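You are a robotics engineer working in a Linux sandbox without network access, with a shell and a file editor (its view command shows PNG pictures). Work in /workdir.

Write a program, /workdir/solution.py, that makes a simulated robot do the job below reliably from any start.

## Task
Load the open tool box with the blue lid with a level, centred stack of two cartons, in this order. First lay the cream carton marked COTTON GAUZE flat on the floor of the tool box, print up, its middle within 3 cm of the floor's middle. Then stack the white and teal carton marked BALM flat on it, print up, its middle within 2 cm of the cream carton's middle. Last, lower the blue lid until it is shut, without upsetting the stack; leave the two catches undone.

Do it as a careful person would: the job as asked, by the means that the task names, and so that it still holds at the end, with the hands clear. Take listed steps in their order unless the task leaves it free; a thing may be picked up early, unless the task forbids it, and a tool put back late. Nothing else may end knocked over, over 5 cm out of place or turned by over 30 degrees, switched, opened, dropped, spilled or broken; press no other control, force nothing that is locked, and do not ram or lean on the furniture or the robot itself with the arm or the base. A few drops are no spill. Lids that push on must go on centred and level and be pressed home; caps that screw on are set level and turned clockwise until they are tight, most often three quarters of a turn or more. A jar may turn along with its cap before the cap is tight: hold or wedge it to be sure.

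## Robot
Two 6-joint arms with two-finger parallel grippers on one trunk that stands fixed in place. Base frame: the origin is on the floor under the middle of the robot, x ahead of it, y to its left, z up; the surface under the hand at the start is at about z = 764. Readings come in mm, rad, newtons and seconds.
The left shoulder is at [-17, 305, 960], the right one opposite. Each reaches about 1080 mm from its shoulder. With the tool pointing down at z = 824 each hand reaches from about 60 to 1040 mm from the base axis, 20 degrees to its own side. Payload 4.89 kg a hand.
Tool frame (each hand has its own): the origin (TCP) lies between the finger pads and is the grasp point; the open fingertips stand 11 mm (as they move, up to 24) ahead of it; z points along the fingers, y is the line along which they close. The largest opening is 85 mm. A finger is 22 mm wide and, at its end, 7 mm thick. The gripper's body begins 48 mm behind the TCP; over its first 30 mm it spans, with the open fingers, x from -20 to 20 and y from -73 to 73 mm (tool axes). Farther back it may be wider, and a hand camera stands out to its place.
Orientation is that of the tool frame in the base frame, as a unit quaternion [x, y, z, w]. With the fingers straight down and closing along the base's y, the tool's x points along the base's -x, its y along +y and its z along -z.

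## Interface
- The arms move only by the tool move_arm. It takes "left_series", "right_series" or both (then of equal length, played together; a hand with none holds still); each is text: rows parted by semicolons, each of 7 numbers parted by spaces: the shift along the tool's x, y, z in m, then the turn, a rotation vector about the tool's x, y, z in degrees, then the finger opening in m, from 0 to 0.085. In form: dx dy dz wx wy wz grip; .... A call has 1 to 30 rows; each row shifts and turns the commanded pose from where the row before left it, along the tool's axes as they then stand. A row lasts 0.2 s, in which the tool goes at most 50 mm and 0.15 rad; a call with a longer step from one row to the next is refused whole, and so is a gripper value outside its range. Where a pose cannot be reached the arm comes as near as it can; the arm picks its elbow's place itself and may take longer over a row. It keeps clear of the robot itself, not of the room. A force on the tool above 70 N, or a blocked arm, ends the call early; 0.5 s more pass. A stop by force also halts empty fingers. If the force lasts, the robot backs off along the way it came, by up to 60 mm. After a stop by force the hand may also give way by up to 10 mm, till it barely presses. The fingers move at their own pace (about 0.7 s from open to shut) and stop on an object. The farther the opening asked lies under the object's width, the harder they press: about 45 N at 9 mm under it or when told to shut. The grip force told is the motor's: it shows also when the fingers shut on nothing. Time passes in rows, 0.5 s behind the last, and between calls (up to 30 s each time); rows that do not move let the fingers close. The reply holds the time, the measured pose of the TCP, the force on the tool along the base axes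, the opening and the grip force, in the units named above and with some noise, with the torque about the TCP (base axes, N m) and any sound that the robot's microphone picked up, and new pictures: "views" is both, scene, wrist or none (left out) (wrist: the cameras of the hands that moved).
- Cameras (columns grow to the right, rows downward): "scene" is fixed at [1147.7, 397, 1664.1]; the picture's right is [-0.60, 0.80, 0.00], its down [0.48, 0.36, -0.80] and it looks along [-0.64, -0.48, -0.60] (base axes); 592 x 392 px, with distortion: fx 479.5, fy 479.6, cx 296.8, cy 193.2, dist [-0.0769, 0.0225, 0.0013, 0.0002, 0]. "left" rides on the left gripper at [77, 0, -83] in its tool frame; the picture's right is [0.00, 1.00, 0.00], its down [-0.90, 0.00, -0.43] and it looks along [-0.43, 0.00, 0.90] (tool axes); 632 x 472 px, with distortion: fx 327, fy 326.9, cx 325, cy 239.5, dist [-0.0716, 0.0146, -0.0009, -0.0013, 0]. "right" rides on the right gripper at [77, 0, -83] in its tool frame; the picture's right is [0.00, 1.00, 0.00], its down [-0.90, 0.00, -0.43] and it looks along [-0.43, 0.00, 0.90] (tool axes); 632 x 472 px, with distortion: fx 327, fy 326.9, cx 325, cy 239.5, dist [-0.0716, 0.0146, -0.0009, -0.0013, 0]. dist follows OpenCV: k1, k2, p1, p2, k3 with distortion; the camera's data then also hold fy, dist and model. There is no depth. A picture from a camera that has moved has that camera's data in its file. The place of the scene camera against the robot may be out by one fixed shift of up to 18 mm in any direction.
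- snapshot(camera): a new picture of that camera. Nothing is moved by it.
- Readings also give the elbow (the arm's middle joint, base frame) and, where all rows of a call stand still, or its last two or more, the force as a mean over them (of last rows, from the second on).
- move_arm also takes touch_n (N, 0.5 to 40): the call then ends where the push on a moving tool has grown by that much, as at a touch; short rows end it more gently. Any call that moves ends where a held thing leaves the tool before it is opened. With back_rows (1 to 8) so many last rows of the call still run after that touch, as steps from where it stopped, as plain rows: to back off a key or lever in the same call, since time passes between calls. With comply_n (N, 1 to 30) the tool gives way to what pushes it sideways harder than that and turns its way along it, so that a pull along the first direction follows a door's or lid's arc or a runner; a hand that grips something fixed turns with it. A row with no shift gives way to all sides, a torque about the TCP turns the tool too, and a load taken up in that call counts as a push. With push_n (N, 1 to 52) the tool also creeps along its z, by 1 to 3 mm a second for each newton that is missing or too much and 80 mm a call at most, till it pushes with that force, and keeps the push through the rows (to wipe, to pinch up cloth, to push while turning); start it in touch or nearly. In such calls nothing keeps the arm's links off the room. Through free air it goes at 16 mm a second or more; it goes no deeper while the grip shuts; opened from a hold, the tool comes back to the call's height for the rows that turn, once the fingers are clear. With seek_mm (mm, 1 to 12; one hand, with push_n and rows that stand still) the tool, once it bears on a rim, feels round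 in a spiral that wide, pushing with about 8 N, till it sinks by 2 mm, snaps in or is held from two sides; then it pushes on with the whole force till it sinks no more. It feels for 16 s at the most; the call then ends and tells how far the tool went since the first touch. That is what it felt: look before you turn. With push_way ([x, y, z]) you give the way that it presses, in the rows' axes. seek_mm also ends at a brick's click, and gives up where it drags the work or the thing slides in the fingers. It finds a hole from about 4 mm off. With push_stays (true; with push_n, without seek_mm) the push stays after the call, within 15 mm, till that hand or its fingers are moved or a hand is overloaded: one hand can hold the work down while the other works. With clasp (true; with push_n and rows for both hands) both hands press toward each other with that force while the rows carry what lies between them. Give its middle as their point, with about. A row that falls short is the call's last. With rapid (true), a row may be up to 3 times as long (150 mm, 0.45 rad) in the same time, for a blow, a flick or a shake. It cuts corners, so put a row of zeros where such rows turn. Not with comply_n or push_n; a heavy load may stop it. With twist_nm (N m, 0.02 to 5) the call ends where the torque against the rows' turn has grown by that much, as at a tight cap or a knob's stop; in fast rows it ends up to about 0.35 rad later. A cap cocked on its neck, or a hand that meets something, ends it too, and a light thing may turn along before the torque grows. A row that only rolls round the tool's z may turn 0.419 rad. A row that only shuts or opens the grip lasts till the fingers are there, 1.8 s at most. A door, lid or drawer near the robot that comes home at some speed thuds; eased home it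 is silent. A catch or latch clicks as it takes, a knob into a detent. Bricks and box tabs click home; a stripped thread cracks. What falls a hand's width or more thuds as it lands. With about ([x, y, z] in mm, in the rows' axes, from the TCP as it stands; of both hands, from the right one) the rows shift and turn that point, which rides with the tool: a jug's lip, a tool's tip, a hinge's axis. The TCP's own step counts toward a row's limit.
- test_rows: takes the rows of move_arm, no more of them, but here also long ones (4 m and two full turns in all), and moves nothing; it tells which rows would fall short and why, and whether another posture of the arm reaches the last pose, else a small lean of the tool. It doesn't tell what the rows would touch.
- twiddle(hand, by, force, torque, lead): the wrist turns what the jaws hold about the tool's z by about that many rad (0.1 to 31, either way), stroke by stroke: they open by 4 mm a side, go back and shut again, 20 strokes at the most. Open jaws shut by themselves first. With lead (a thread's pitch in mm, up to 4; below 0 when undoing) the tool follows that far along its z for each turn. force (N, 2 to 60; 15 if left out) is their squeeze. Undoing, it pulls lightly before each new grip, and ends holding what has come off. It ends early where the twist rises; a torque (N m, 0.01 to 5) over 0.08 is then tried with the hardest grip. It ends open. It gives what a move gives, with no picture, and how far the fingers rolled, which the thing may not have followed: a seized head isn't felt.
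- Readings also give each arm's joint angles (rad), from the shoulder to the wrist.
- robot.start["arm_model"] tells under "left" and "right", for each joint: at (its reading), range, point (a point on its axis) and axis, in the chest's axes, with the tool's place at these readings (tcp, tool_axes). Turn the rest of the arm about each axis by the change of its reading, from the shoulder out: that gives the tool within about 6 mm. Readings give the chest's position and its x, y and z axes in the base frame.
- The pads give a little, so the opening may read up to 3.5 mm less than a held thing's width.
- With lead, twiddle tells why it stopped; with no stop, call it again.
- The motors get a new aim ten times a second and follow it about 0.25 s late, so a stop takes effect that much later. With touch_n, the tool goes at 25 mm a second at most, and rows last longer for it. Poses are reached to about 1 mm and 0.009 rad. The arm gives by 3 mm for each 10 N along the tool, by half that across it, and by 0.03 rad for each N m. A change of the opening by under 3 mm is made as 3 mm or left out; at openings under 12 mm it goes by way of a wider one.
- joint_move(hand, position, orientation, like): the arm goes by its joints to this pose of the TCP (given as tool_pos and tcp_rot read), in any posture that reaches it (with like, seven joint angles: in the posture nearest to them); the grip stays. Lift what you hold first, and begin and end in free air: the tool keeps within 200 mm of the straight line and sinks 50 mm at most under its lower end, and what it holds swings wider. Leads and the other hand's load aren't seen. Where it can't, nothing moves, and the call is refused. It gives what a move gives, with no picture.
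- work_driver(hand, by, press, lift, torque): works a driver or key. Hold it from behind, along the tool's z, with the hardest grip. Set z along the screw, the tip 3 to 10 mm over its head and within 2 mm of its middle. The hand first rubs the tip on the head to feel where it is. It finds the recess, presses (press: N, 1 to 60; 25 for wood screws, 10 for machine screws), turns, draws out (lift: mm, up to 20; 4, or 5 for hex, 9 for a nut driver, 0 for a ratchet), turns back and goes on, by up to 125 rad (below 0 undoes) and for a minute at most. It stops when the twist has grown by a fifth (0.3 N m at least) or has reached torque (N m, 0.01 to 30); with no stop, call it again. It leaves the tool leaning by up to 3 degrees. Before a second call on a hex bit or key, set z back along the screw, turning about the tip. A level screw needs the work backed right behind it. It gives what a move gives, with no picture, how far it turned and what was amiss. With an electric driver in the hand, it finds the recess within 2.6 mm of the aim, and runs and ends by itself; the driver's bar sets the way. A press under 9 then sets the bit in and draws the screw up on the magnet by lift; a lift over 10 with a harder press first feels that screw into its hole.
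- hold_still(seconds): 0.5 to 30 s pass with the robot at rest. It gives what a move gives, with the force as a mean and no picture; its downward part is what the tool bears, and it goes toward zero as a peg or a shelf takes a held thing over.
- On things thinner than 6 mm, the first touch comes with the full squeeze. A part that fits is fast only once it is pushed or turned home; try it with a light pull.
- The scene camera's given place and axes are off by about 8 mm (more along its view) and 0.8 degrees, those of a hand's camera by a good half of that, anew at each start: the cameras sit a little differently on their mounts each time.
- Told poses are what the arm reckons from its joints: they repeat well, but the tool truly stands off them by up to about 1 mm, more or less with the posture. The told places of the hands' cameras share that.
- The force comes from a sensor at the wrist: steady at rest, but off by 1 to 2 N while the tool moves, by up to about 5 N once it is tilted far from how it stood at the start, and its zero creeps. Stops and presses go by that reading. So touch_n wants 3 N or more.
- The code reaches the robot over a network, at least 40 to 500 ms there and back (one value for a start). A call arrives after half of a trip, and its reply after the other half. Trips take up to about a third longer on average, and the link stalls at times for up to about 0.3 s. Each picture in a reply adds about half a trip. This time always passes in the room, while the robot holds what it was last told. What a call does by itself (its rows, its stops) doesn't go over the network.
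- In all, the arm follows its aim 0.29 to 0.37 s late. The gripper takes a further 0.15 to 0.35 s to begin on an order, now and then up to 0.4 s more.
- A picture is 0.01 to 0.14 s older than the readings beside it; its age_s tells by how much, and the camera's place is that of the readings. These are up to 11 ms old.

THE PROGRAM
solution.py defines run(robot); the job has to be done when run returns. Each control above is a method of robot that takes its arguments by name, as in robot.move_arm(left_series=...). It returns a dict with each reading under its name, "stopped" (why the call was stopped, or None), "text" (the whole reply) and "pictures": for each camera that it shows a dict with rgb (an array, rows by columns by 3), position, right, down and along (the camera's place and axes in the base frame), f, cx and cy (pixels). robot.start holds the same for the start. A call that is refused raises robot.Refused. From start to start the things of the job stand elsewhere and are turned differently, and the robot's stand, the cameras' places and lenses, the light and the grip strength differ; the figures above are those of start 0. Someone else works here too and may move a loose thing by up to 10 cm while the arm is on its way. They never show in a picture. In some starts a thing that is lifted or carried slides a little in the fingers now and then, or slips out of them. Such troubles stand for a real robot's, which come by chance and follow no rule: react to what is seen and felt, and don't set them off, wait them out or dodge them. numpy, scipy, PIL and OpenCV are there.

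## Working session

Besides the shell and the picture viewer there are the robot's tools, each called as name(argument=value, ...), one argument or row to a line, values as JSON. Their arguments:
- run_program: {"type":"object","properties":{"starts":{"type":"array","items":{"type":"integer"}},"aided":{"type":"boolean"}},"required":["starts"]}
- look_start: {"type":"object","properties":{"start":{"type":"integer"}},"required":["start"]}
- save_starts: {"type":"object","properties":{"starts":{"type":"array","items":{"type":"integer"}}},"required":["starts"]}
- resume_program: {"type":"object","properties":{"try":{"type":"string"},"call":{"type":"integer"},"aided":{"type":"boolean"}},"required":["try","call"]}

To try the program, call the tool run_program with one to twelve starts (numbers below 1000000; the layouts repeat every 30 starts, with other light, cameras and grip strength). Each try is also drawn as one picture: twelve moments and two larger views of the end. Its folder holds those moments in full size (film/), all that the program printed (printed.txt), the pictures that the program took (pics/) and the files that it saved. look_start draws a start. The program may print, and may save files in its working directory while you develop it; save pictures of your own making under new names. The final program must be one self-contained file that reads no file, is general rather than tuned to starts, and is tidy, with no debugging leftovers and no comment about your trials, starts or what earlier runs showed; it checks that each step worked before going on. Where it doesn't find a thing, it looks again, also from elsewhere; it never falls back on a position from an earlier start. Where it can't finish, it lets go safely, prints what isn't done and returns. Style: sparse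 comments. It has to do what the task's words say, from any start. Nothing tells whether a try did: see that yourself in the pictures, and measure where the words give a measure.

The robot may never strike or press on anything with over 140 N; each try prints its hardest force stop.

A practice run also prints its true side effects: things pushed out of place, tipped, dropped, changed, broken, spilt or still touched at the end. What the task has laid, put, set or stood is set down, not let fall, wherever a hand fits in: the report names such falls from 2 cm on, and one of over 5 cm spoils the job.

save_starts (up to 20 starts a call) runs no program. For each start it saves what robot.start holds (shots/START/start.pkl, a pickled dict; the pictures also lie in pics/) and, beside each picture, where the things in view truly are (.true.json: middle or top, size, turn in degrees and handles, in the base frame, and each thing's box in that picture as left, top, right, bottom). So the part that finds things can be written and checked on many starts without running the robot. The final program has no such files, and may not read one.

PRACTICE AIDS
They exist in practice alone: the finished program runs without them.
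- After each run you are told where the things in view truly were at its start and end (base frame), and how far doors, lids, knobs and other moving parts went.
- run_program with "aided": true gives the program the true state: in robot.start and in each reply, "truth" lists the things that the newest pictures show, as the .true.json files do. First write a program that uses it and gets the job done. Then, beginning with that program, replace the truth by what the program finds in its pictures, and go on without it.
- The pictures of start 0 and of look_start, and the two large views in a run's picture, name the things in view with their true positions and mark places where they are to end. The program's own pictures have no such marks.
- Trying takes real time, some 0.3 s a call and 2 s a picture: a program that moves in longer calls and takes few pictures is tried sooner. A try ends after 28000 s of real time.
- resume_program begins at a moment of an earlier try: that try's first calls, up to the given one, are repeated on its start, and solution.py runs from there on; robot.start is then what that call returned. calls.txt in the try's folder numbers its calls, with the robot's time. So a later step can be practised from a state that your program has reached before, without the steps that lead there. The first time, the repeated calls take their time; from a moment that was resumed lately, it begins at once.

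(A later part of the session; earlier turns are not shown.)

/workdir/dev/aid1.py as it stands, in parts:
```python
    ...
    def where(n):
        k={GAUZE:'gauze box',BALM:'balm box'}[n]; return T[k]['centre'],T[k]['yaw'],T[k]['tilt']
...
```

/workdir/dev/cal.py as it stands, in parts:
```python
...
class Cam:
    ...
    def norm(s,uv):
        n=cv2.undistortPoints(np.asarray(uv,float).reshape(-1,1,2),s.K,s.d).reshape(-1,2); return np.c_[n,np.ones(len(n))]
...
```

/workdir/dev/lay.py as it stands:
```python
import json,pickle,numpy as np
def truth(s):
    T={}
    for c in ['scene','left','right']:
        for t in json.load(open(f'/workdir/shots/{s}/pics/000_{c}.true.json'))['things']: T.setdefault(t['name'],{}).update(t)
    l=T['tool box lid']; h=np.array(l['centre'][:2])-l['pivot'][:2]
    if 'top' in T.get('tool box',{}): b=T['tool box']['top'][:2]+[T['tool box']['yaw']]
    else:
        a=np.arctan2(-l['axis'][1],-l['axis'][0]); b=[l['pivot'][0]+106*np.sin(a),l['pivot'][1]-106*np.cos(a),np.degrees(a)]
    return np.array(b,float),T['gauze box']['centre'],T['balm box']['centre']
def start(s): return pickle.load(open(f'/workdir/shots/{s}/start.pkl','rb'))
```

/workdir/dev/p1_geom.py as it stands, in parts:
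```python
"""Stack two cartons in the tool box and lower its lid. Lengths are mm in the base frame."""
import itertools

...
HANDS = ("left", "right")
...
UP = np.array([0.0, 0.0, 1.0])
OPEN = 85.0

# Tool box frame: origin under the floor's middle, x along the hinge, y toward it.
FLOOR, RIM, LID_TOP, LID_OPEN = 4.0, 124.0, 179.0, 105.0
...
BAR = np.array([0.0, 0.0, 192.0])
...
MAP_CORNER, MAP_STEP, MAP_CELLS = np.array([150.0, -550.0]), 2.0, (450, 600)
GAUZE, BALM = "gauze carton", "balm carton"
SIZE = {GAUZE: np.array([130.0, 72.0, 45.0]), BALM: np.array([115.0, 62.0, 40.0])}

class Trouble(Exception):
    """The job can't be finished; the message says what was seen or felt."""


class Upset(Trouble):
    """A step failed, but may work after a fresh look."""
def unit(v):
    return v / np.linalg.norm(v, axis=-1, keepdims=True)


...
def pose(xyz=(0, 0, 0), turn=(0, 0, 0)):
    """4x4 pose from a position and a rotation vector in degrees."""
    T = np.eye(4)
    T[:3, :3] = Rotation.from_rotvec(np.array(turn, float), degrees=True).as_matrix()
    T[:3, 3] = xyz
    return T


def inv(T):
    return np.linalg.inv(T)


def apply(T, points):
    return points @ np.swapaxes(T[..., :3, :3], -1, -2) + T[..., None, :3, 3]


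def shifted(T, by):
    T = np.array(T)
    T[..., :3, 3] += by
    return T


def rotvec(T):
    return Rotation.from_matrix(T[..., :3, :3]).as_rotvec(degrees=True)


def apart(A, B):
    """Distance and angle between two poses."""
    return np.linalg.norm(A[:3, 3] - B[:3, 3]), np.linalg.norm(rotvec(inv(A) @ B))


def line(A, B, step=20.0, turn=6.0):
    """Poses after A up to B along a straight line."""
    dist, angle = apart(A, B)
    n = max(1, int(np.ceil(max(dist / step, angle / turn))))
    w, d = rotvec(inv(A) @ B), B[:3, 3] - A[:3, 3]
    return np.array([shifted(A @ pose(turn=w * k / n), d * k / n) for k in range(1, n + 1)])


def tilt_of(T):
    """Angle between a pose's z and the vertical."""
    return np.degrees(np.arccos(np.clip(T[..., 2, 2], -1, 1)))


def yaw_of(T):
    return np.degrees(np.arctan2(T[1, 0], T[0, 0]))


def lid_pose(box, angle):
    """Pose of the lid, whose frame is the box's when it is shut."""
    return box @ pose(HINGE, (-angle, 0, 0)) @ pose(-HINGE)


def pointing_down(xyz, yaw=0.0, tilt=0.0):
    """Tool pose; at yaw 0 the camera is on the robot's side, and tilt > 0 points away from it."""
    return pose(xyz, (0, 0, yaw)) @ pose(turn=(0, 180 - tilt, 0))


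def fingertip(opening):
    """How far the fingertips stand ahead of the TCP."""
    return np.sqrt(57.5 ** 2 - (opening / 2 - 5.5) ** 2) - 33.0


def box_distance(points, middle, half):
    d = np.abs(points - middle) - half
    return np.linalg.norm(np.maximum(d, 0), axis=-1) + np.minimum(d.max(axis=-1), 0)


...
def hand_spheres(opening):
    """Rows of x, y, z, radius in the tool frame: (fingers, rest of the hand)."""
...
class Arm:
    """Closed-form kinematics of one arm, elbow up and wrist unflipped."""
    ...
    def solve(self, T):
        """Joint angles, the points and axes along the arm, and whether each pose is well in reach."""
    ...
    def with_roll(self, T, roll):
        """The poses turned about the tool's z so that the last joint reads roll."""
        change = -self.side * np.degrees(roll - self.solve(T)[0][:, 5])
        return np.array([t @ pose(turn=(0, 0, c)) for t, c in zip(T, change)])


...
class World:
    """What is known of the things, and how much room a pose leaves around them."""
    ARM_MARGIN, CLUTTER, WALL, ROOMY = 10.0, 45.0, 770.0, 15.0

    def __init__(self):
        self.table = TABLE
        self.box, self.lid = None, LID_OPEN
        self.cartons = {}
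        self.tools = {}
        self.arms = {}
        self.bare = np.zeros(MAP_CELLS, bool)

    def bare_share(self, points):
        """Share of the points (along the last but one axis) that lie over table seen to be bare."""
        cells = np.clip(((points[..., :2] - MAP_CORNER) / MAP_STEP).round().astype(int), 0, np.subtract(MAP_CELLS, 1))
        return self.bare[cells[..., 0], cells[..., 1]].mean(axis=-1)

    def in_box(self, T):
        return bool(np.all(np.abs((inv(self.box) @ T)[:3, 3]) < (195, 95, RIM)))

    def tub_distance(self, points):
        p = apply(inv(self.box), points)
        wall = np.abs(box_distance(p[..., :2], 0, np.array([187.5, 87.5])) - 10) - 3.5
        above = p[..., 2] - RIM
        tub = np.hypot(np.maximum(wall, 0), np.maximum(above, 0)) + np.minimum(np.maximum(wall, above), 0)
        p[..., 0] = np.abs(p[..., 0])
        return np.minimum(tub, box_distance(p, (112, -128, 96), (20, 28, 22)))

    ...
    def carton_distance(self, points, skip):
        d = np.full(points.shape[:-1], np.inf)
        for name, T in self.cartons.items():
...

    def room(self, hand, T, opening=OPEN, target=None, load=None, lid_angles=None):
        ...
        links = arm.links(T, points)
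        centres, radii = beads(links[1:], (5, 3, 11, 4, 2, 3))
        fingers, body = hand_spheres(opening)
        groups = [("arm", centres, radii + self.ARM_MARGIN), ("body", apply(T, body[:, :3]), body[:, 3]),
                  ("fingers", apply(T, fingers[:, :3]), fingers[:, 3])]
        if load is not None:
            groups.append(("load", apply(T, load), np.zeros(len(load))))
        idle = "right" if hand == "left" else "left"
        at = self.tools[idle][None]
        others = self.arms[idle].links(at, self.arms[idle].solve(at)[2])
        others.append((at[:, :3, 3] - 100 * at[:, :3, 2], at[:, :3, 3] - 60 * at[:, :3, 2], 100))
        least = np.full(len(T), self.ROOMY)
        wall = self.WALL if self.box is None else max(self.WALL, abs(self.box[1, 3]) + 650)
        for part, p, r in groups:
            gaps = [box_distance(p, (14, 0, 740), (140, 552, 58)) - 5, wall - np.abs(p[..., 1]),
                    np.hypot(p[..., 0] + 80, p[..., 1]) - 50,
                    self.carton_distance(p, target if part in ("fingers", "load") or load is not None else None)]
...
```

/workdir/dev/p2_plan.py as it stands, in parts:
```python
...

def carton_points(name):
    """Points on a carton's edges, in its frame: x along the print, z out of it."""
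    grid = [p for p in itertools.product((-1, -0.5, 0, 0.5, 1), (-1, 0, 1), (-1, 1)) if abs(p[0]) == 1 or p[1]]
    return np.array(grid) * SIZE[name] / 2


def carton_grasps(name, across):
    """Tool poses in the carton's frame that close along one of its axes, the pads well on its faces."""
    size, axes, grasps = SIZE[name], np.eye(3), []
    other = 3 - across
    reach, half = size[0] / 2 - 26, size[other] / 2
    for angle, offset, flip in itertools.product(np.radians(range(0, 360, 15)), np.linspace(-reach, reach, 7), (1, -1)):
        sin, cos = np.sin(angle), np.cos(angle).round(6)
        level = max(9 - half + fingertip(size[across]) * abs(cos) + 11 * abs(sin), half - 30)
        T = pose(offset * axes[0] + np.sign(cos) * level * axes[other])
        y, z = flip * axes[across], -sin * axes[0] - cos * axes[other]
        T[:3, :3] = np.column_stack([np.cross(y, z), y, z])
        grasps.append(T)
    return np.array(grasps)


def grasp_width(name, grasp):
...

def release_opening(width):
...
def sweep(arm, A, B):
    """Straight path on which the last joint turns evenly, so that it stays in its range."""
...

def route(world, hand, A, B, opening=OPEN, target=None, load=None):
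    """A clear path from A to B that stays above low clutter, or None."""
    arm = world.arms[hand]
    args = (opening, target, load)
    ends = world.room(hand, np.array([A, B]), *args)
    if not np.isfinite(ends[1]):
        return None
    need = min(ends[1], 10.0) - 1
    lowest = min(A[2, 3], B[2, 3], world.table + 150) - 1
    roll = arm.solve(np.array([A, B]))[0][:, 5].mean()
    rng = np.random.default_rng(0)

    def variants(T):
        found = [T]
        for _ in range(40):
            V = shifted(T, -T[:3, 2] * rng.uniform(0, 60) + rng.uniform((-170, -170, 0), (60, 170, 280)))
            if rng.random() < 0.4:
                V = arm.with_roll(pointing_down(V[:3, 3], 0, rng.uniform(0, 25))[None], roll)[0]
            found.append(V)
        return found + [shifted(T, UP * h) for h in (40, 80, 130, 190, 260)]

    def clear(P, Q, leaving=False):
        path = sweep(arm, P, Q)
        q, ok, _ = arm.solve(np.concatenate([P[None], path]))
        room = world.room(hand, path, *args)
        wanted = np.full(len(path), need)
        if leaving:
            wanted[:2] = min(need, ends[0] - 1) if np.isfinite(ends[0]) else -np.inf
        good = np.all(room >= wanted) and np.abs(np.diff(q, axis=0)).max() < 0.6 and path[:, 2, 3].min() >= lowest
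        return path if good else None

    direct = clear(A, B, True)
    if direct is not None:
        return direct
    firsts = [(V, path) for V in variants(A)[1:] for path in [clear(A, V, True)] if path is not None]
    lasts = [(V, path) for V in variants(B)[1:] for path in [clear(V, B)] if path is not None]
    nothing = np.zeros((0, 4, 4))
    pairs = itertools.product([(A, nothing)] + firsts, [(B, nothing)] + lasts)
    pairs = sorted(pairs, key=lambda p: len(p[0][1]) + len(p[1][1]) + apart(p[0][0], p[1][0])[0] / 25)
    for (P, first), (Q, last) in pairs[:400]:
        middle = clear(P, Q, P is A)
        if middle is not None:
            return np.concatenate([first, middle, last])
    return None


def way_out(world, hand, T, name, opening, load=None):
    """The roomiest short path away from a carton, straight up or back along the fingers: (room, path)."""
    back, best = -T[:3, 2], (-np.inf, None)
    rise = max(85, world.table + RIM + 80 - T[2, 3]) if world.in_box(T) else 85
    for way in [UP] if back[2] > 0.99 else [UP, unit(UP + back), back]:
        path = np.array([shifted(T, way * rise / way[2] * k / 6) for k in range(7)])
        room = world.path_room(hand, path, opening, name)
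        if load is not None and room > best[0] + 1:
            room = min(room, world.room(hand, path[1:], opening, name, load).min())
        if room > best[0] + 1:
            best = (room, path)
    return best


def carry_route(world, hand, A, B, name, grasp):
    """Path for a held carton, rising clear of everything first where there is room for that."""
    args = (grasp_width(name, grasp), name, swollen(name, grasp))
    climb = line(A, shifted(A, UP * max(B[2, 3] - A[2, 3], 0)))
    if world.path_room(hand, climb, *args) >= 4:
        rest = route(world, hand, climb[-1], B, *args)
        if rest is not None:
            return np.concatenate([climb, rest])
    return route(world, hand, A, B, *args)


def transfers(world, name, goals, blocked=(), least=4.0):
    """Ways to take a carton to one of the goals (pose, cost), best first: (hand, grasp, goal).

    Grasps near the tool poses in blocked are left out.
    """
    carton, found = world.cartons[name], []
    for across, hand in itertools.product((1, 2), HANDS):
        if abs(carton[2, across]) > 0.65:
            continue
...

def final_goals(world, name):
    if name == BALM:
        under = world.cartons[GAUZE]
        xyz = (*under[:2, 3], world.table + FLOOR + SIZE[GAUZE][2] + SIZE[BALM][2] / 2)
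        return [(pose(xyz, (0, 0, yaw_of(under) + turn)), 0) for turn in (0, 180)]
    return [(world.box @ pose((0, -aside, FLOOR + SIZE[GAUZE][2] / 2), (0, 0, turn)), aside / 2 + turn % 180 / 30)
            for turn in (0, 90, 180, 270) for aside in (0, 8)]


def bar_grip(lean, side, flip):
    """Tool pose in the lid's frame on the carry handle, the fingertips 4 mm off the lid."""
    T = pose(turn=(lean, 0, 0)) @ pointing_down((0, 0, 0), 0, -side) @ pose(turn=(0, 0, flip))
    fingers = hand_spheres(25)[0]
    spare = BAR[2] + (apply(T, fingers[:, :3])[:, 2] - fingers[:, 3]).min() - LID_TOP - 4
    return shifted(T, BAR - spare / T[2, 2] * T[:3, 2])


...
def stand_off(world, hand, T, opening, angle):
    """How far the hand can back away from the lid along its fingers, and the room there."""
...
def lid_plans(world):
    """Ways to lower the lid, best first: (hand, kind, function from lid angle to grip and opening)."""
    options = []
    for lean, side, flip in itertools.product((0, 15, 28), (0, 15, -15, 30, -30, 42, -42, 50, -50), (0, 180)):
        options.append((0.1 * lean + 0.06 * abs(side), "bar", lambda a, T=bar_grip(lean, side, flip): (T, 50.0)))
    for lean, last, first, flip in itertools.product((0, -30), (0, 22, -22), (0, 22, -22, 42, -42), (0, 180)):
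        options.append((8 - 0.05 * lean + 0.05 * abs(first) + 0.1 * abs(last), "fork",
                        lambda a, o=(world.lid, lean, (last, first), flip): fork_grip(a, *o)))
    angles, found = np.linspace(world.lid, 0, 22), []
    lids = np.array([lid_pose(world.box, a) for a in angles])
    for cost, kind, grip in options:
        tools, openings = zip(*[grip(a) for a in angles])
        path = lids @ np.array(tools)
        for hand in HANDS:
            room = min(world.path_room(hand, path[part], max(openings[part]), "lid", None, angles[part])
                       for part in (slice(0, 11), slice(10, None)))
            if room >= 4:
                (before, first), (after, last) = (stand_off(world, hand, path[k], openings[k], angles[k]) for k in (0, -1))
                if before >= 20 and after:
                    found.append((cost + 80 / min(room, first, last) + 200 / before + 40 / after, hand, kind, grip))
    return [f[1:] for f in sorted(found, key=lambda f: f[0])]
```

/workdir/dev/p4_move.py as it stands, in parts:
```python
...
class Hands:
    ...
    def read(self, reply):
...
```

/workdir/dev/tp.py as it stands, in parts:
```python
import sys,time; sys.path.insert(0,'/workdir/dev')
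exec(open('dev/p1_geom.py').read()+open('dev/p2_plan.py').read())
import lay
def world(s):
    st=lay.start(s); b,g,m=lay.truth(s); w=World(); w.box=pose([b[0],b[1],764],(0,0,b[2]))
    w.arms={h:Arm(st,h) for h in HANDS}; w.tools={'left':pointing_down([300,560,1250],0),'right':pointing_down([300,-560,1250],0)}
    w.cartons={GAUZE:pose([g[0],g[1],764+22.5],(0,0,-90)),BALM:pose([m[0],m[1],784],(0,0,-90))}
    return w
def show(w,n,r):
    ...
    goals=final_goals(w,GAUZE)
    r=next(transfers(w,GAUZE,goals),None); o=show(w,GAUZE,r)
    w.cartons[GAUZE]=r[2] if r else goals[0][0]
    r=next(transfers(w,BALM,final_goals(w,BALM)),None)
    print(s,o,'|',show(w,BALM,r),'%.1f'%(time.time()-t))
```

```bash
cd /workdir; python3 - <<'E'
s=open('dev/p1_geom.py').read()
s=s.replace("10.0, 45.0, 770.0, 15.0","10.0, 45.0, 770.0, 25.0")
s=s.replace('''        self.tools = {}
''','''        self.resting = {}
''')
s=s.replace("at = self.tools[idle][None]","at = self.resting[idle][None]")
a=s.index('    def bare_share'); b=s.index('    def in_box')
s=s[:a]+'''    def over_bare(self, points):
        """Which points lie over table that was seen to be bare."""
        cells = np.clip(((points[..., :2] - MAP_CORNER) / MAP_STEP).round().astype(int), 0, np.subtract(MAP_CELLS, 1))
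        return self.bare[cells[..., 0], cells[..., 1]]

    def clutter_risk(self, tools, opening):
        """For each tool pose, how much of the hand is low over places not known to be bare."""
        spheres = np.concatenate(hand_spheres(opening + 6))
        points = apply(tools, spheres[:, :3])
        low = points[..., 2] - spheres[:, 3] < self.table + 55
        return (low & ~self.over_bare(points)).sum(axis=1) / 20

'''+s[b:]
open('dev/p1_geom.py','w').write(s)

s=open('dev/p2_plan.py').read()
a=s.index('def route'); b=s.index('def way_out')
s=s[:a]+'''def route(world, hand, A, B, opening=OPEN, target=None, load=None):
    """A clear path from A to B that stays above low clutter, or None."""
    arm, args = world.arms[hand], (opening, target, load)
    ends = world.room(hand, np.array([A, B]), *args)
    if not np.isfinite(ends[1]):
        return None
    lowest = min(A[2, 3], B[2, 3], world.table + 150) - 1
    roll = arm.solve(np.array([A, B]))[0][:, 5].mean()
    rng = np.random.default_rng(0)

    def detours(T):
        found = [shifted(T, UP * h) for h in (40, 80, 130, 190, 260)]
        for _ in range(40):
            V = shifted(T, -T[:3, 2] * rng.uniform(0, 60) + rng.uniform((-170, -170, 0), (60, 170, 280)))
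            if rng.random() < 0.4:
                V = arm.with_roll(pointing_down(V[:3, 3], 0, rng.uniform(0, 25))[None], roll)[0]
            found.append(V)
        return found

    def leg(P, Q, margin, widening):
        path = sweep(arm, P, Q)
        if path[:, 2, 3].min() < lowest or np.abs(np.diff(arm.solve(np.array([P, *path]))[0], axis=0)).max() > 0.6:
            return None
        gone, left = (np.linalg.norm(path[:, :3, 3] - T[:3, 3], axis=1) for T in (A, B))
        wanted = np.minimum(margin, ends[1] - 1 + widening * left)
        wanted = np.minimum(wanted, np.where(gone < 60, ends[0] - 1, np.inf))
        wanted = np.minimum(wanted, max(ends[0], 0) - 1 + 0.15 * gone)
        return path if np.all(world.room(hand, path, *args) >= wanted) else None

    nothing = np.zeros((0, 4, 4))
    for care in ((20, 0.15), (9, 0)):
        direct = leg(A, B, *care)
        if direct is not None:
            return direct
        firsts = [(V, path) for V in detours(A) for path in [leg(A, V, *care)] if path is not None]
        lasts = [(V, path) for V in detours(B) for path in [leg(V, B, *care)] if path is not None]
        pairs = itertools.product([(A, nothing)] + firsts, [(B, nothing)] + lasts)
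        pairs = sorted(pairs, key=lambda p: len(p[0][1]) + len(p[1][1]) + apart(p[0][0], p[1][0])[0] / 25)
        for (P, first), (Q, last) in pairs[:200]:
            middle = leg(P, Q, *care)
            if middle is not None:
                return np.concatenate([first, middle, last])
    return None


def look_poses(world, hand, point, distance, count):
    """Reachable poses that point at a place from different sides."""
    poses = np.array([pointing_down(point, yaw, tilt) @ pose((0, 0, -distance))
                      for tilt in (0, 12, 24, 40) for yaw in range(0, 360, 30)])
    poses = poses[world.room(hand, poses) >= 15]
    cameras = apply(poses, CAMERA[None])[:, 0]
    chosen, spread = [], np.full(len(poses), 250.0)
    while len(poses) and len(chosen) < count and spread.max() > 60:
        k = np.argmax(spread - 3 * np.abs(165 - tilt_of(poses)) - 0.1 * cameras[:, 0])
        chosen.append(poses[k])
        spread = np.minimum(spread, np.linalg.norm(cameras - cameras[k], axis=1))
        spread[spread <= 60] = -np.inf
    return sorted(chosen, key=lambda T: world.arms[hand].solve(T[None])[0][0, 5])


'''+s[b:]
a=s.index('def transfers'); b=s.index('def final_goals')
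s=s[:a]+'''def awkwardness(world, tools, opening, room):
    """Cost of tool poses at a carton: for leaning, for little room and for clutter near by."""
    tilt = 180 - tilt_of(tools)
    tight = np.where(room >= LEAST_ROOM, 30 / np.maximum(room, 1), 12 - np.maximum(room, -500) / 3)
    risk = 0 if world.in_box(tools[0]) else 6 * world.clutter_risk(tools, opening)
    return 0.05 * tilt + 0.001 * tilt ** 2 + tight + risk


def picks(world, name, blocked):
    """For each hand and closing axis: hand, opening, grasps, their room and their cost.

    Grasps near the tool poses in blocked count as having no room.
    """
    carton = world.cartons[name]
    for across, hand in itertools.product((1, 2), HANDS):
        if abs(carton[2, across]) < 0.65:
            grasps = carton_grasps(name, across)
            grasps = grasps[tilt_of(carton @ grasps) > STEEPEST]
            tools, opening = carton @ grasps, release_opening(SIZE[name][across])
            room = world.room(hand, tools, opening, name)
            for T in blocked:
                room[(np.linalg.norm(tools[:, :3, 3] - T[:3, 3], axis=1) < 20) & (tools[:, :3, 2] @ T[:3, 2] > 0.93)] = -20
            yield hand, opening, grasps, room, awkwardness(world, tools, opening, room) + 0.2 * np.abs(grasps[:, 0, 3])


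def transfers(world, name, goals, blocked):
    """Ways to take a carton to one of the goals (pose, cost), best first: (hand, grasp, goal)."""
    found = []
    for hand, opening, grasps, room, effort in picks(world, name, blocked):
        for goal, cost in goals:
            usable = np.flatnonzero((room >= LEAST_ROOM) & (tilt_of(goal @ grasps) > STEEPEST))
            if len(usable):
                tools = goal @ grasps[usable]
                there = world.room(hand, tools, opening, name)
                total = effort[usable] + cost + awkwardness(world, tools, opening, there)
                found += [(t, hand, grasps[k], goal) for t, k, r in zip(total, usable, there) if r >= LEAST_ROOM]
    for _, hand, grasp, goal in sorted(found, key=lambda f: f[0])[:100]:
        args = (name, release_opening(grasp_width(name, grasp)), apply(inv(grasp), carton_points(name)))
        room, lift = way_out(world, hand, world.cartons[name] @ grasp, *args)
        if room < LEAST_ROOM:
            continue
        room, leave = way_out(world, hand, goal @ grasp, *args)
        if room >= LEAST_ROOM and carry_route(world, hand, lift[-1], leave[-1], name, grasp) is not None:
            yield hand, grasp, goal


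'''+s[b:]
s=s.replace('''return [(pose(xyz, (0, 0, yaw_of(under) + turn)), 0) for turn in (0, 180)]''','''return [(pose(xyz, (0, 0, yaw_of(under) + turn)), turn % 180 / 4) for turn in (0, 90, 180, 270)]''')
a=s.index('def bar_grip')
s=s[:a]+'''def next_face(face):
    """Resting faces that are one quarter turn nearer to print up."""
    return ["print"] if face in ("print", "end", "other end") else ["end", "other end"]


def table_goals(world, name, faces):
    """Poses (pose, cost) at the roomiest bare places of the table, with one of the faces up."""
    points = map_points(world.table + 20).reshape(1, -1, 3)
    local = np.abs(apply(inv(world.box), points) - (0, 25, 0))
    free = world.bare & ((world.carton_distance(points, name) > 20) & np.any(local[..., :2] > (230, 200), axis=-1)).reshape(MAP_CELLS)
    space = cv2.distanceTransform(free.astype(np.uint8), cv2.DIST_L2, 3).ravel() * MAP_STEP
    points = points[0]
    score = np.minimum(space, 120) - 0.08 * np.linalg.norm(points - world.cartons[name][:3, 3], axis=1)
    score[(space < 60) | (points[:, 0] > 650)] = -np.inf
    goals = []
    for rank in range(3):
        best = points[np.argmax(score)]
        if np.isfinite(score.max()):
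            goals += [(resting_pose(name, face, best[:2], yaw, world.table), 2 * rank)
                      for face in faces for yaw in range(0, 360, 45)]
        score[np.linalg.norm(points - best, axis=1) < 90] = -np.inf
    return goals


def presses(world, name):
    """Tool poses with the fingertips on a carton's top, steepest first."""
    carton = world.cartons[name]
    axis = np.argmax(np.abs(carton[2, :3]))
    top = carton[:3, 3] + carton[:3, axis] * np.sign(carton[2, axis]) * SIZE[name][axis] / 2
    fingers = hand_spheres(PRESS_OPENING)[0]
    for tilt, yaw in itertools.product((0, 20, 35, 50), range(0, 360, 30)):
        T = pointing_down((0, 0, 0), yaw, tilt)
        tips = apply(T, fingers[:, :3]) - np.outer(fingers[:, 3], UP)
        yield shifted(T, top - tips[tips[:, 2] < tips[:, 2].min() + 0.1].mean(axis=0))


def slides(world, name, blocked):
    """Ways to drag a carton by its top to where it is easier to take: (hand, tool pose, shift)."""
    carton, found = world.cartons[name], []
    points = apply(carton, carton_points(name))

    def cost_at(shift):
        world.cartons[name] = shifted(carton, shift)
        cost = min(pick[4].min() for pick in picks(world, name, blocked))
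        world.cartons[name] = carton
        return cost

    now = cost_at(0)
    for length, angle in itertools.product((25, 50, 85, 130), np.radians(range(0, 360, 30))):
        shift = length * np.array([np.cos(angle), np.sin(angle), 0])
        swept = points + np.linspace(0, 1, 14)[:, None, None] * shift
        gap = np.minimum(world.tub_distance(swept), world.carton_distance(swept, name)).min(axis=1)
        bare = 1 if world.in_box(carton) else world.over_bare(swept[-1]).mean()
        if gap.min() >= min(gap[0], 8) - 2 and bare > 0.6:
            cost = cost_at(shift)
            if cost < now - 1.5:
                found.append((cost + 0.02 * length + 20 * (1 - bare), shift))
    tools = np.array(list(presses(world, name)))
    for _, shift in sorted(found, key=lambda f: f[0])[:12]:
        options = []
        for hand in HANDS:
            stations = [shift * 0, shift / 2, shift, UP * 50, shift + UP * 50]
            room = np.min([world.room(hand, shifted(tools, by), PRESS_OPENING, name) for by in stations], axis=0)
            cost = awkwardness(world, tools, PRESS_OPENING, room)
            options += [(cost[k], hand, tools[k]) for k in np.flatnonzero(room >= LEAST_ROOM)]
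        for _, hand, tool in sorted(options, key=lambda o: o[0])[:3]:
            yield hand, tool, shift


'''+s[a:]
s=s.replace('''def carton_points(name):''','''LEAST_ROOM, STEEPEST, PRESS_OPENING = 4.0, 118.0, 20.0


def carton_points(name):''')
s=s.replace("room >= 4","room >= LEAST_ROOM").replace("r >= 4)","r >= LEAST_ROOM)").replace("*args) >= 4:","*args) >= LEAST_ROOM:")
s=s.replace("def carton_grasps(name, across):","@functools.lru_cache(None)\ndef carton_grasps(name, across):")
open('dev/p2_plan.py','w').write(s)

s=open('dev/p1_geom.py').read()
s=s.replace("import itertools","import functools\nimport itertools")
s=s.replace("OPEN = 85.0\n","OPEN = 85.0\nCAMERA = np.array([77.0, 0.0, -83.0])\n")
s=s.replace('''

class Trouble''','''
# The turn that brings each face of a carton to the top.
FACES = {"print": (0, 0, 0), "back": (180, 0, 0), "side": (90, 0, 0), "other side": (-90, 0, 0),
         "end": (0, 90, 0), "other end": (0, -90, 0)}


class Trouble''',1)
s=s.replace('''def fingertip(''','''def resting_pose(name, face, xy, yaw, support):
    turned = pose(turn=FACES[face])
    return pose((*xy, support + np.abs(turned[2, :3]) @ SIZE[name] / 2), (0, 0, yaw)) @ turned


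def top_face(T):
    return max(FACES, key=lambda face: pose(turn=FACES[face])[2, :3] @ T[2, :3])


def map_points(z):
    cells = np.stack(np.meshgrid(*map(np.arange, MAP_CELLS), indexing="ij"), axis=-1)
    return np.dstack([MAP_CORNER + MAP_STEP * cells, np.full(MAP_CELLS, z)])


def fingertip(''')
open('dev/p1_geom.py','w').write(s)
E
sed -i "s/w.tools={/w.bare[40:250,150:520]=True; w.resting={/; s/transfers(w,GAUZE,goals)/transfers(w,GAUZE,goals,[])/; s/final_goals(w,BALM))/final_goals(w,BALM),[])/" dev/tp.py
python3 dev/tp.py | awk '{printf "%s%s", $0, (NR%2?" ;; ":"\n")}'; cat > /tmp/t.py <<'E'
exec(open('dev/tp.py').read().split("if __name__")[0])
w=world(5); t=time.time(); r=next(slides(w,GAUZE,[]),None); print(r and (r[0],r[1].round(2),r[2].round()),time.time()-t)
w=world(2); w.cartons[GAUZE][:2,3]=492,-55; t=time.time(); print(next(transfers(w,GAUZE,final_goals(w,GAUZE),[]),None)); r=next(slides(w,GAUZE,[]),None); print(r and (r[0],r[1].round(2),r[2].round()),time.time()-t)
for face in FACES:
  for xy in((400,100),(300,0),(750,-90)):
    w=world(2); w.cartons[GAUZE]=resting_pose(GAUZE,face,xy,20,764); w.cartons[BALM][1,3]=400; log=[]; t=time.time()
    for k in range(5):
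        f=top_face(w.cartons[GAUZE])
        for tag,goals in(('final',final_goals(w,GAUZE)),('turn',table_goals(w,GAUZE,next_face(f))),('same',table_goals(w,GAUZE,[f]))):
            r=next(transfers(w,GAUZE,goals,[]),None)
            if r: break
        if not r: log.append('none'); break
        log.append((tag,r[0][0],round(180-tilt_of(w.cartons[GAUZE]@r[1])),round(180-tilt_of(r[2]@r[1])))); w.cartons[GAUZE]=r[2]
        if tag=='final': break
    print(face,xy,log,round(time.time()-t,1))
E
python3 /tmp/t.py
```

```text
0 l tilt -15 off   0 yaw   -0 room 13/15 | l tilt -15 off   0 yaw   -0 room 18/15 1.0 ;; 1 l tilt  -0 off   0 yaw   -0 room 14/15 | l tilt  -0 off   0 yaw -180 room 18/15 0.3
2 l tilt  -0 off  39 yaw    0 room 14/16 | l tilt  -0 off   0 yaw    0 room 18/15 0.2 ;; 3 l tilt  15 off   0 yaw    0 room  5/16 | l tilt  -0 off   0 yaw  180 room 18/15 0.9
4 l tilt  -0 off   0 yaw    0 room 14/16 | l tilt  -0 off   0 yaw    0 room 18/15 0.2 ;; 5 NONE | l tilt -15 off   0 yaw    0 room 18/ 6 1.2
6 l tilt  -0 off   0 yaw   -0 room 14/16 | l tilt  -0 off   0 yaw   -0 room 18/15 0.7 ;; 7 l tilt  -0 off   0 yaw    0 room 12/16 | l tilt  -0 off   0 yaw    0 room 18/15 0.2
8 l tilt  -0 off   0 yaw    0 room 10/16 | l tilt  -0 off   0 yaw    0 room 18/15 0.6 ;; 9 l tilt  15 off   0 yaw  180 room 13/15 | l tilt  15 off   0 yaw  180 room 18/15 0.6
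10 r tilt  -0 off   0 yaw   -0 room 14/15 | r tilt  -0 off   0 yaw   -0 room 18/15 0.7 ;; 11 l tilt  -0 off   0 yaw    0 room 14/16 | l tilt  -0 off   0 yaw    0 room 18/15 0.3
12 l tilt  -0 off   0 yaw    0 room 14/15 | l tilt  -0 off   0 yaw    0 room 18/15 0.3 ;; 13 l tilt  -0 off   0 yaw    0 room 14/15 | l tilt  -0 off   0 yaw    0 room 18/15 0.6
14 l tilt  -0 off   0 yaw    0 room 14/15 | l tilt  -0 off   0 yaw    0 room 18/15 0.3 ;; 15 l tilt  -0 off   0 yaw    0 room 14/15 | l tilt  -0 off   0 yaw    0 room 18/15 0.3
16 l tilt -15 off   0 yaw    0 room 13/16 | l tilt -15 off   0 yaw    0 room 18/15 0.7 ;; 17 l tilt  -0 off   0 yaw   -0 room 14/16 | l tilt -15 off  10 yaw   -0 room 18/15 0.7
18 l tilt -15 off   0 yaw    0 room 13/16 | l tilt  15 off   0 yaw  180 room 18/15 1.0 ;; 19 l tilt  -0 off   0 yaw    0 room 14/15 | l tilt  -0 off   0 yaw    0 room 18/15 0.7
20 l tilt -15 off  39 yaw   -0 room 13/16 | l tilt  -0 off   0 yaw   -0 room 18/15 0.7 ;; 21 r tilt  -0 off   0 yaw   -0 room 14/16 | r tilt  -0 off   0 yaw   -0 room 18/15 0.7
22 l tilt -15 off   0 yaw    0 room 13/15 | l tilt -15 off   0 yaw    0 room 18/15 0.7 ;; 23 l tilt  -0 off   0 yaw   -0 room 14/15 | l tilt  -0 off   0 yaw   -0 room 18/15 0.7
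24 l tilt  -0 off   0 yaw    0 room 14/16 | l tilt  -0 off   0 yaw    0 room 18/15 0.6 ;; 25 l tilt  -0 off   0 yaw    0 room 14/16 | l tilt  -0 off   0 yaw    0 room 18/15 0.3
26 l tilt  -0 off  39 yaw    0 room 10/16 | l tilt -15 off   0 yaw    0 room 18/15 0.2 ;; 27 l tilt -30 off  13 yaw   -0 room 12/15 | l tilt -30 off  10 yaw   -0 room 15/15 0.9
28 l tilt  -0 off   0 yaw    0 room 14/15 | l tilt  -0 off   0 yaw    0 room 18/15 0.2 ;; 29 l tilt  15 off -13 yaw  180 room  6/15 | l tilt  -0 off   0 yaw    0 room 18/15 0.7
('left', array([[-8.2000e-01,  0.0000e+00,  5.7000e-01,  4.3720e+02],
       [ 0.0000e+00,  1.0000e+00,  0.0000e+00, -1.0500e+02],
       [-5.7000e-01,  0.0000e+00, -8.2000e-01,  8.3406e+02],
       [ 0.0000e+00,  0.0000e+00,  0.0000e+00,  1.0000e+00]]), array([-74.,  42.,   0.])) 1.0518748760223389
None
('left', array([[ -1.  ,   0.  ,   0.  , 492.  ],
       [  0.  ,   1.  ,   0.  , -55.  ],
       [ -0.  ,   0.  ,  -1.  , 833.52],
       [  0.  ,   0.  ,   0.  ,   1.  ]]), array([-43.,  25.,   0.])) 0.7679831981658936
print (400, 100) [('final', 'l', 0, 0)] 0.3
print (300, 0) [('final', 'l', 0, 0)] 0.3
print (750, -90) [('final', 'l', 0, 0)] 0.2
back (400, 100) [('turn', 'r', 30, 60), ('final', 'l', 60, 30)] 1.2
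back (300, 0) [('turn', 'l', 30, 60), ('final', 'l', 60, 30)] 1.3
back (750, -90) [('turn', 'l', 30, 60), ('final', 'l', 60, 30)] 1.6
side (400, 100) [('turn', 'l', 30, 60), ('final', 'l', 60, 30)] 1.1
side (300, 0) [('turn', 'r', 30, 60), ('final', 'l', 60, 30)] 1.1
side (750, -90) [('turn', 'l', 30, 60), ('final', 'l', 60, 30)] 1.5
other side (400, 100) [('turn', 'l', 30, 60), ('final', 'l', 60, 30)] 1.1
other side (300, 0) [('turn', 'r', 30, 60), ('final', 'l', 60, 30)] 1.1
other side (750, -90) [('turn', 'l', 30, 60), ('final', 'l', 60, 30)] 1.4
end (400, 100) [('final', 'l', 60, 30)] 0.7
end (300, 0) [('final', 'l', 60, 30)] 0.7
end (750, -90) [('same', 'l', 0, 0), ('final', 'l', 60, 30)] 1.5
other end (400, 100) [('final', 'l', 60, 30)] 0.6
other end (300, 0) [('final', 'l', 60, 30)] 0.8
other end (750, -90) [('turn', 'l', 45, 45), ('final', 'l', 0, 0)] 1.1
```

```bash
cd /workdir; cat > dev/p4_move.py <<'E'


# ---------------------------------------------------------------- moving

class Hands:
    """Plays paths on the robot and keeps the latest readings."""

    def __init__(self, robot):
        self.robot = robot
        self.grip = {hand: OPEN for hand in HANDS}
        self.reply = robot.start

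    def at(self, hand):
        T = pose(self.reply[hand + "_tool_pos"])
        T[:3, :3] = Rotation.from_quat(self.reply[hand + "_tcp_rot"]).as_matrix()
        return T

    def opening(self, hand):
        return self.reply[hand + "_opening"]

    def holds(self, hand):
        """Whether something keeps the fingers from the opening asked."""
        return self.opening(hand) > self.grip[hand] + 1.3 and self.reply[hand + "_gripper_force"] > 1.5

    def send(self, hand, rows, **guard):
        series = "; ".join(" ".join("%.6f" % v for v in row) for row in rows)
        self.reply = self.robot.move_arm(**{hand + "_series": series}, views="none", **guard)
        return self.reply["stopped"]

    def play(self, hand, path, grips=None, step=30.0, **guard):
        """Follow poses, with an opening for each; returns why the arm was stopped, or None."""
        rows, at = [], self.at(hand)
        for T, grip in zip(path, np.broadcast_to(self.grip[hand] if grips is None else grips, len(path))):
            for to in line(at, T, step, 7.5):
                change = inv(at) @ to
                rows.append([*change[:3, 3] / 1000, *rotvec(change), grip / 1000])
                at = to
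        rows.append([0] * 6 + rows[-1][6:])
        for part in np.array_split(rows, (len(rows) + 29) // 30):
            self.grip[hand] = part[-1, 6] * 1000
            if self.send(hand, part, **guard):
                return self.reply["stopped"]
        return None

    def feel(self, hand, goal, force, step=5.0):
        """Go straight toward a pose till something is met twice; returns the distance left."""
        for _ in range(2):
            if not self.play(hand, [goal], step=step, touch_n=force):
                break
        return apart(self.at(hand), goal)[0]

    def set_grip(self, hand, opening):
        if abs(opening - self.grip[hand]) > 0.5:
            self.grip[hand] = opening
            self.send(hand, [[0] * 6 + [opening / 1000]] * 4)
E
cat > dev/p5_job.py <<'E'


# ---------------------------------------------------------------- the job

SIDE = {"left": 1, "right": -1}
PARK = {hand: pointing_down((300, 560 * SIDE[hand], 1250)) for hand in HANDS}
SQUEEZE = 3.5


def survey_poses(hand):
    side = SIDE[hand]
    return [pointing_down((380, 170 * side, 1200), -60 * side), pointing_down((440, 20 * side, 1250), 0, 12),
            pointing_down((330, -20 * side, 1200), 50 * side)]


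class Job:
    def __init__(self, robot):
        self.robot, self.world, self.hands = robot, World(), Hands(robot)
        self.eyes = Eyes(robot, self.world, self.hands)
        self.world.arms = {hand: Arm(robot.start, hand) for hand in HANDS}
        self.world.resting = {hand: self.hands.at(hand) for hand in HANDS}
        self.hand = "left"
        self.laid = set()
        self.blocked = {GAUZE: [], BALM: []}
        self.failed_lid_plans = 0
        self.shut = False

    def undone(self):
        steps = ["the %s is not in its place" % name for name in (GAUZE, BALM) if not self.in_place(name)]
        return steps + ["the lid is not shut"] * (not self.shut)

    def in_place(self, name):
        if name not in self.laid or (name == BALM and not self.in_place(GAUZE)):
            return False
        T, goal = self.world.cartons[name], final_goals(self.world, name)[0][0]
        off = T[:3, 3] - goal[:3, 3]
        return np.hypot(*off[:2]) < {GAUZE: 18, BALM: 11}[name] and abs(off[2]) < 10 and tilt_of(T) < 8

    def do(self):
        self.survey()
        for _ in range(30):
            name = next((name for name in (GAUZE, BALM) if not self.in_place(name)), None)
            if name is None and self.shut:
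                return
            try:
                if name is None:
                    self.shut_lid()
                else:
                    self.advance(name)
            except Upset as upset:
                print("Looking again:", upset)
                self.look_again(name)
        raise Trouble("too many tries failed")

    # ------------------------------------------------------------ getting about and looking

    def go(self, hand, goal, opening=OPEN):
        """Bring a hand to a pose through free space, after parking the other one."""
        if hand != self.hand:
            self.park()
            self.hand = hand
        widest = max(opening, self.hands.grip[hand])
        path = route(self.world, hand, self.hands.at(hand), goal, widest)
        if path is None:
            raise Upset("no clear route for the %s hand" % hand)
        stopped = self.hands.play(hand, path, opening)
        if stopped or apart(self.hands.at(hand), goal)[0] > 8:
            raise Upset("the %s hand didn't arrive (%s)" % (hand, stopped))

    def park(self):
        if apart(self.hands.at(self.hand), PARK[self.hand])[0] > 10:
            self.go(self.hand, PARK[self.hand])
        self.world.resting[self.hand] = PARK[self.hand]

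    def views_from(self, hand, poses):
        views = []
        for T in poses:
            try:
                self.go(hand, T)
                views.append(self.eyes.view(hand))
            except Upset as upset:
                print("Leaving out a view:", upset)
        return views

    def views_of(self, point, distance, count=3):
        """Pictures of a place from several sides, by the working hand if it reaches there."""
        poses = {hand: look_poses(self.world, hand, point, distance, count) for hand in HANDS}
        hand = max(HANDS, key=lambda hand: len(poses[hand]) + 1.5 * (hand == self.hand and len(poses[hand]) > 0))
        return self.views_from(hand, poses[hand])

    def wider_views(self):
        """More and more pictures of the table, for as long as something is still missing."""
        for x, y in ((380, 100), (420, -180), (400, 380), (680, 150), (700, -150)):
            yield self.views_of((x, y, self.world.table), 430)

    def survey(self):
        views = []
        for hand in ("right", "left"):
            own = [self.eyes.first_view(hand)] + self.views_from(hand, survey_poses(hand))
            self.eyes.calibrate(hand, own)
            views += own
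        self.eyes.map_table(views)
        self.locate(views, (GAUZE, BALM))
        for name, T in self.world.cartons.items():
            self.world.bare |= box_distance(apply(inv(T), map_points(T[2, 3])), 0, SIZE[name] / 2) < 6

    def locate(self, views, names):
        """Find the tool box and the named cartons, with further views for what these don't show."""
        missing = ["tool box", *names]
        for views in itertools.chain([views], self.wider_views()):
            if "tool box" in missing and self.eyes.find_box(views):
                missing.remove("tool box")
            for name in [name for name in missing if "tool box" not in missing]:
                T = self.eyes.find_carton(name, views)
                if T is not None:
                    self.moved_to(name, T)
                    missing.remove(name)
            if not missing:
                return
        raise Trouble("couldn't find the " + " and the ".join(missing))

    def moved_to(self, name, T):
        if name in self.world.cartons and apart(self.world.cartons[name], T)[0] > 15:
            self.blocked[name] = []
            self.laid.discard(name)
        self.world.cartons[name] = T

    def look_again(self, name):
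        """After an upset: look round the place where it happened, then at whatever is unaccounted for."""
        if name is None:
            return self.look_at_lid()
        place = self.world.cartons[name][:3, 3]
        views = self.views_of((*place[:2], self.world.table), 350)
        lost = []
        for other, T in self.world.cartons.items():
            if other == name or self.eyes.track_carton(other, views, T) is None and np.hypot(*(T[:3, 3] - place)[:2]) < 260:
                lost.append(other)
        self.locate(views, lost)

    def confirm(self, name, within):
        """Check with the working hand's camera that a carton is still about where it was."""
        old = self.world.cartons[name]
        T = self.eyes.track_carton(name, [self.eyes.view(self.hand)], old)
        if T is None or apart(old, T)[0] > within or apart(old, T)[1] > within:
            raise Upset("the %s isn't where it was" % name)
        self.world.cartons[name] = T

    # ------------------------------------------------------------ cartons

    def advance(self, name):
        """Do the next thing that brings a carton nearer to its place."""
        world = self.world
        if world.lid < 70:
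            raise Trouble("the lid is down already")
        face = top_face(world.cartons[name])
        if name == GAUZE and (world.in_box(world.cartons[BALM]) or lies_on(world, BALM, GAUZE)):
            name, face = BALM, top_face(world.cartons[BALM])
        elif self.transfer(name, final_goals(world, name), final=True):
            return
        if face != "print" and self.transfer(name, table_goals(world, name, next_face(face))):
            return
        steps = [lambda: self.slide(name), lambda: self.transfer(name, table_goals(world, name, [face]))]
        if not any(step() for step in (steps[::-1] if world.in_box(world.cartons[name]) else steps)):
            raise Trouble("no way to take the " + name)

    def transfer(self, name, goals, final=False):
        """Take a carton to one of the goals; False if there is no way to."""
        world, hands = self.world, self.hands
        plan = next(transfers(world, name, goals, self.blocked[name]), None)
        if plan is None:
            return False
        hand, grasp, goal = plan
        self.laid.discard(name)
        lift = self.grip(name, hand, grasp)
        opening = release_opening(grasp_width(name, grasp))
        try:
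            leave = way_out(world, hand, goal @ grasp, name, opening, apply(inv(grasp), carton_points(name)))[1]
            self.carry(name, grasp, lift[-1], leave[-1])
            self.set_down(name, grasp, goal, leave[-1], final)
        except Upset:
            if hands.holds(hand):
                self.carry(name, grasp, hands.at(hand), lift[-1])
                hands.feel(hand, shifted(lift[0], -6 * UP), 4)
                self.release(opening, lift[-1])
            raise
        self.confirm(name, 25)
        if final:
            self.laid.add(name)
        return True

    def grip(self, name, hand, grasp):
        """Close the fingers on a carton; returns the path by which to lift it."""
        world, hands = self.world, self.hands
        width = grasp_width(name, grasp)
        args = (name, release_opening(width), apply(inv(grasp), carton_points(name)))
        self.go(hand, way_out(world, hand, world.cartons[name] @ grasp, *args)[1][-1], args[1])
        self.confirm(name, 12)
        room, lift = way_out(world, hand, world.cartons[name] @ grasp, *args)
        if room < 1:
            raise Upset("no room for the fingers at the " + name)
        hands.play(hand, [lift[-1]])
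        try:
            if hands.feel(hand, lift[0], 5) > 4:
                raise Upset("the hand met something on its way to the " + name)
            self.confirm(name, 6)
            hands.set_grip(hand, width - SQUEEZE)
            if not hands.holds(hand) or hands.opening(hand) > width + 3:
                raise Upset("the fingers closed to %.0f mm at the %s" % (hands.opening(hand), name))
        except Upset:
            self.blocked[name].append(lift[0])
            self.release(args[1], lift[-1])
            raise
        return lift

    def check_hold(self, name, grasp, stopped):
        hand = self.hand
        if not self.hands.holds(hand):
            self.hands.set_grip(hand, release_opening(grasp_width(name, grasp)))
            below = (self.hands.at(hand) @ inv(grasp))[:2, 3]
            self.world.cartons[name] = resting_pose(name, "print", below, 0, self.world.table)
            self.blocked[name] = []
            self.hands.feel(hand, shifted(self.hands.at(hand), UP * max(0, self.world.table + RIM + 90 - self.hands.at(hand)[2, 3])), 8, 10)
            raise Upset("the %s slipped out of the fingers" % name)
        if stopped:
            raise Upset("the arm was stopped with the %s (%s)" % (name, stopped))

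    def carry(self, name, grasp, first, goal):
        path = carry_route(self.world, self.hand, first, goal, name, grasp)
        if path is None:
            raise Upset("no clear route for the " + name)
        self.check_hold(name, grasp, self.hands.play(self.hand, [first, *path], step=25))

    def set_down(self, name, grasp, goal, above, final):
        """See how the carton sits in the hand, lower it till it touches, and let go."""
        world, hands, hand = self.world, self.hands, self.hand
        view = self.eyes.view(hand)
        held = self.eyes.track_carton(name, [view], hands.at(hand) @ inv(grasp), held=True)
        if held is None:
            raise Upset("the %s doesn't sit in the hand as it should" % name)
        if final and not self.eyes.box_is_there(view, name, held):
            raise Upset("the tool box isn't where it was")
        tool = goal @ inv(held) @ hands.at(hand)
        opening = release_opening(grasp_width(name, grasp))
        if apart(tool, goal @ grasp)[1] < 3 or world.room(hand, tool[None], opening, name)[0] < LEAST_ROOM:
            tool = shifted(goal @ grasp, goal[:3, 3] - (goal @ grasp @ inv(hands.at(hand)) @ held)[:3, 3])
        near = shifted(tool, 30 * unit(above[:3, 3] - (goal @ grasp)[:3, 3]))
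        left = hands.feel(hand, near, 5, 8)
        if left < 4:
            left = hands.feel(hand, shifted(tool, 8 * UP), 4, 3)
        if left < 2:
            hands.play(hand, [shifted(tool, -12 * UP)], step=2, touch_n=4)
        self.check_hold(name, grasp, None)
        if hands.at(hand)[2, 3] - tool[2, 3] > 25:
            hands.play(hand, [above], step=15)
            raise Upset("the %s met something above its place" % name)
        world.cartons[name] = goal
        self.release(opening, above)

    def release(self, opening, above):
        self.hands.set_grip(self.hand, opening)
        if self.hands.feel(self.hand, above, 8, 10) > 10:
            raise Upset("the hand met something on its way up")

    def slide(self, name):
        """Drag a carton by its top to where it is easier to take; False if there is no way to."""
        world, hands = self.world, self.hands
        plan = next(slides(world, name, self.blocked[name]), None)
        if plan is None:
            return False
        hand, tool, shift = plan
        self.laid.discard(name)
        self.go(hand, shifted(tool, 50 * UP), PRESS_OPENING)
        self.confirm(name, 12)
        left = hands.feel(hand, shifted(tool, -12 * UP), 3, 3)
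        if 3 < left < 25:
            at = hands.at(hand)
            hands.play(hand, [at] * 3 + [shifted(at, shift)], step=5, push_n=4, push_way=list(-at[2, :3]))
            world.cartons[name] = shifted(world.cartons[name], (*(hands.at(hand) - at)[:2, 3], 0))
            self.blocked[name] = []
        self.release(PRESS_OPENING, shifted(hands.at(hand), 50 * UP))
        self.look_again(name)
        return True

    # ------------------------------------------------------------ lid

    def look_at_lid(self):
        middle = apply(lid_pose(self.world.box, self.world.lid / 2), BAR[None])[0]
        self.locate(self.views_of(middle, 230, 2), ())
        self.shut = self.world.lid < 3

    def shut_lid(self):
        world, hands = self.world, self.hands
        plans = lid_plans(world) if world.lid > 45 else []
        if not plans:
            raise Trouble("no way to take the lid, which stands at %.0f degrees" % world.lid)
        hand, kind, grip = plans[self.failed_lid_plans % len(plans)]
        self.failed_lid_plans += 1

        def tool(angle):
            return lid_pose(world.box, angle) @ grip(angle)[0]

        first, opening = world.lid, grip(world.lid)[1]
        back = pose((0, 0, -stand_off(world, hand, tool(first), opening, first)[0]))
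        self.go(hand, tool(first) @ back, opening)
        if not self.eyes.track_lid(self.eyes.view(hand)):
            raise Upset("the lid isn't where it was")
        hands.play(hand, [tool(first) @ back])
        try:
            if hands.feel(hand, tool(first), 4, 3) > 5:
                raise Upset("the hand met the lid too early")
            if kind == "bar":
                hands.set_grip(hand, 18)
                if not hands.holds(hand) or hands.opening(hand) > 28:
                    raise Upset("the fingers closed to %.0f mm at the lid's handle" % hands.opening(hand))
        except Upset:
            self.release(opening, tool(first) @ back)
            raise
        angles = np.concatenate([np.arange(first - 2, 8, -2.0), np.arange(8, -1.6, -0.5)])
        for _ in range(3):
            stopped = hands.play(hand, [tool(a) for a in angles], None if kind == "bar" else [grip(a)[1] for a in angles],
                                 touch_n=18)
            reached = min(angles, key=lambda a: apart(tool(a), hands.at(hand))[0])
            angles = angles[angles <= reached]
            if not stopped or reached < 2:
                break
        world.lid = max(reached, 0)
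        opening = grip(world.lid)[1]
        back = pose((0, 0, -max(10, stand_off(world, hand, tool(world.lid), opening, world.lid)[0])))
        self.release(opening, hands.at(hand) @ back)
        self.look_at_lid()


def lies_on(world, upper, lower):
    offset = world.cartons[upper][:3, 3] - world.cartons[lower][:3, 3]
    return offset[2] > 12 and np.hypot(*offset[:2]) < 90


def run(robot):
    job = Job(robot)
    try:
        job.do()
    except (Trouble, robot.Refused) as trouble:
        print("Giving up:", trouble)
    try:
        job.park()
    except (Trouble, robot.Refused) as trouble:
        print("The hand stays where it is:", trouble)
    print("Not done: " + "; ".join(job.undone()) if job.undone() else "Done.")
E
cat > dev/aid2.py <<'E'


import pickle
KEY={GAUZE:'gauze box',BALM:'balm box'}
class Eyes:
    def __init__(s,robot,world,hands):
        s.robot,s.w,s.h=robot,world,hands; s.T={}; s.shots=[]; s.upd(robot.start)
    def upd(s,r):
        for x in r.get('truth') or []: s.T.setdefault(x['name'],{}).update(x)
    def keep(s,hand,r):
        import traceback
        v=dict(cam=hand,pic=r['pictures'][hand],truth=pickle.loads(pickle.dumps(s.T)),seen=[x['name'] for x in r['truth']],tool=s.h.at(hand),opening=s.h.opening(hand),time=s.h.reply['time_s'],
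               tag='/'.join(f.name for f in traceback.extract_stack()[-6:-2]),box=s.w.box,cartons=dict(s.w.cartons))
        s.shots.append(v); pickle.dump(s.shots,open('shots.pkl','wb')); return v
    def first_view(s,hand):
        v=s.keep(hand,s.robot.start); v['tool']=Hands(s.robot).at(hand); return v
    def view(s,hand):
        r=s.robot.snapshot(camera=hand); s.upd(r); return s.keep(hand,r)
    def calibrate(s,*a): pass
    def map_table(s,v): s.w.bare[50:200,200:500]=True
    def find_box(s,v):
        l=s.T['tool box lid']; a=np.arctan2(-l['axis'][1],-l['axis'][0]); t=s.T.get('tool box',{})
        old=s.w.box
        s.w.box=pose([l['pivot'][0]+106*np.sin(a),l['pivot'][1]-106*np.cos(a),764],(0,0,np.degrees(a))); s.w.lid=l['now']
        if old is not None and apart(old,s.w.box)[0]>3: print('BOX MOVED',old[:2,3].round(),s.w.box[:2,3].round())
        return True
    def track_lid(s,v): return s.find_box(v)
    def box_is_there(s,v,n,held):
        old=s.w.box; s.find_box(v); return apart(old,s.w.box)[0]<6
    def find_carton(s,n,v):
        t=s.T[KEY[n]]
        if t['tilt']>3: print('TUMBLED',n,t); raise Trouble('tumbled')
        return pose(t['centre'],(0,0,t['yaw']))
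    def track_carton(s,n,v,guess,held=False):
        t=s.T[KEY[n]]; T=pose(t['centre'],(0,0,t['yaw']))
        if held:
            print('held',n[:4],(T-guess)[:3,3].round(1),t['tilt'],round(yaw_of(T)-yaw_of(guess))%360); return T
        if apart(T,guess)[0]>15: print('MOVED',n[:4],guess[:3,3].round(),t['centre'],t['yaw']); return None
        return T
_send=Hands.send
def send(self,hand,rows,**g):
    t=self.reply['time_s']; r=_send(self,hand,rows,**g); heard=[l for l in self.reply['text'].split('\n') if 'heard' in l]
    if (r and 'as much as was asked' not in r) or heard: print('t %.0f+%.1f'%(t,self.reply['time_s']-t),(r or '')[:62],'of',len(rows),self.at(hand)[:3,3].round(),heard or '')
    return r
Hands.send=send
E
cat dev/p1_geom.py dev/p2_plan.py dev/p4_move.py dev/p5_job.py dev/aid2.py > solution.py; python3 -c "import solution"
```

```text
(no output)
```

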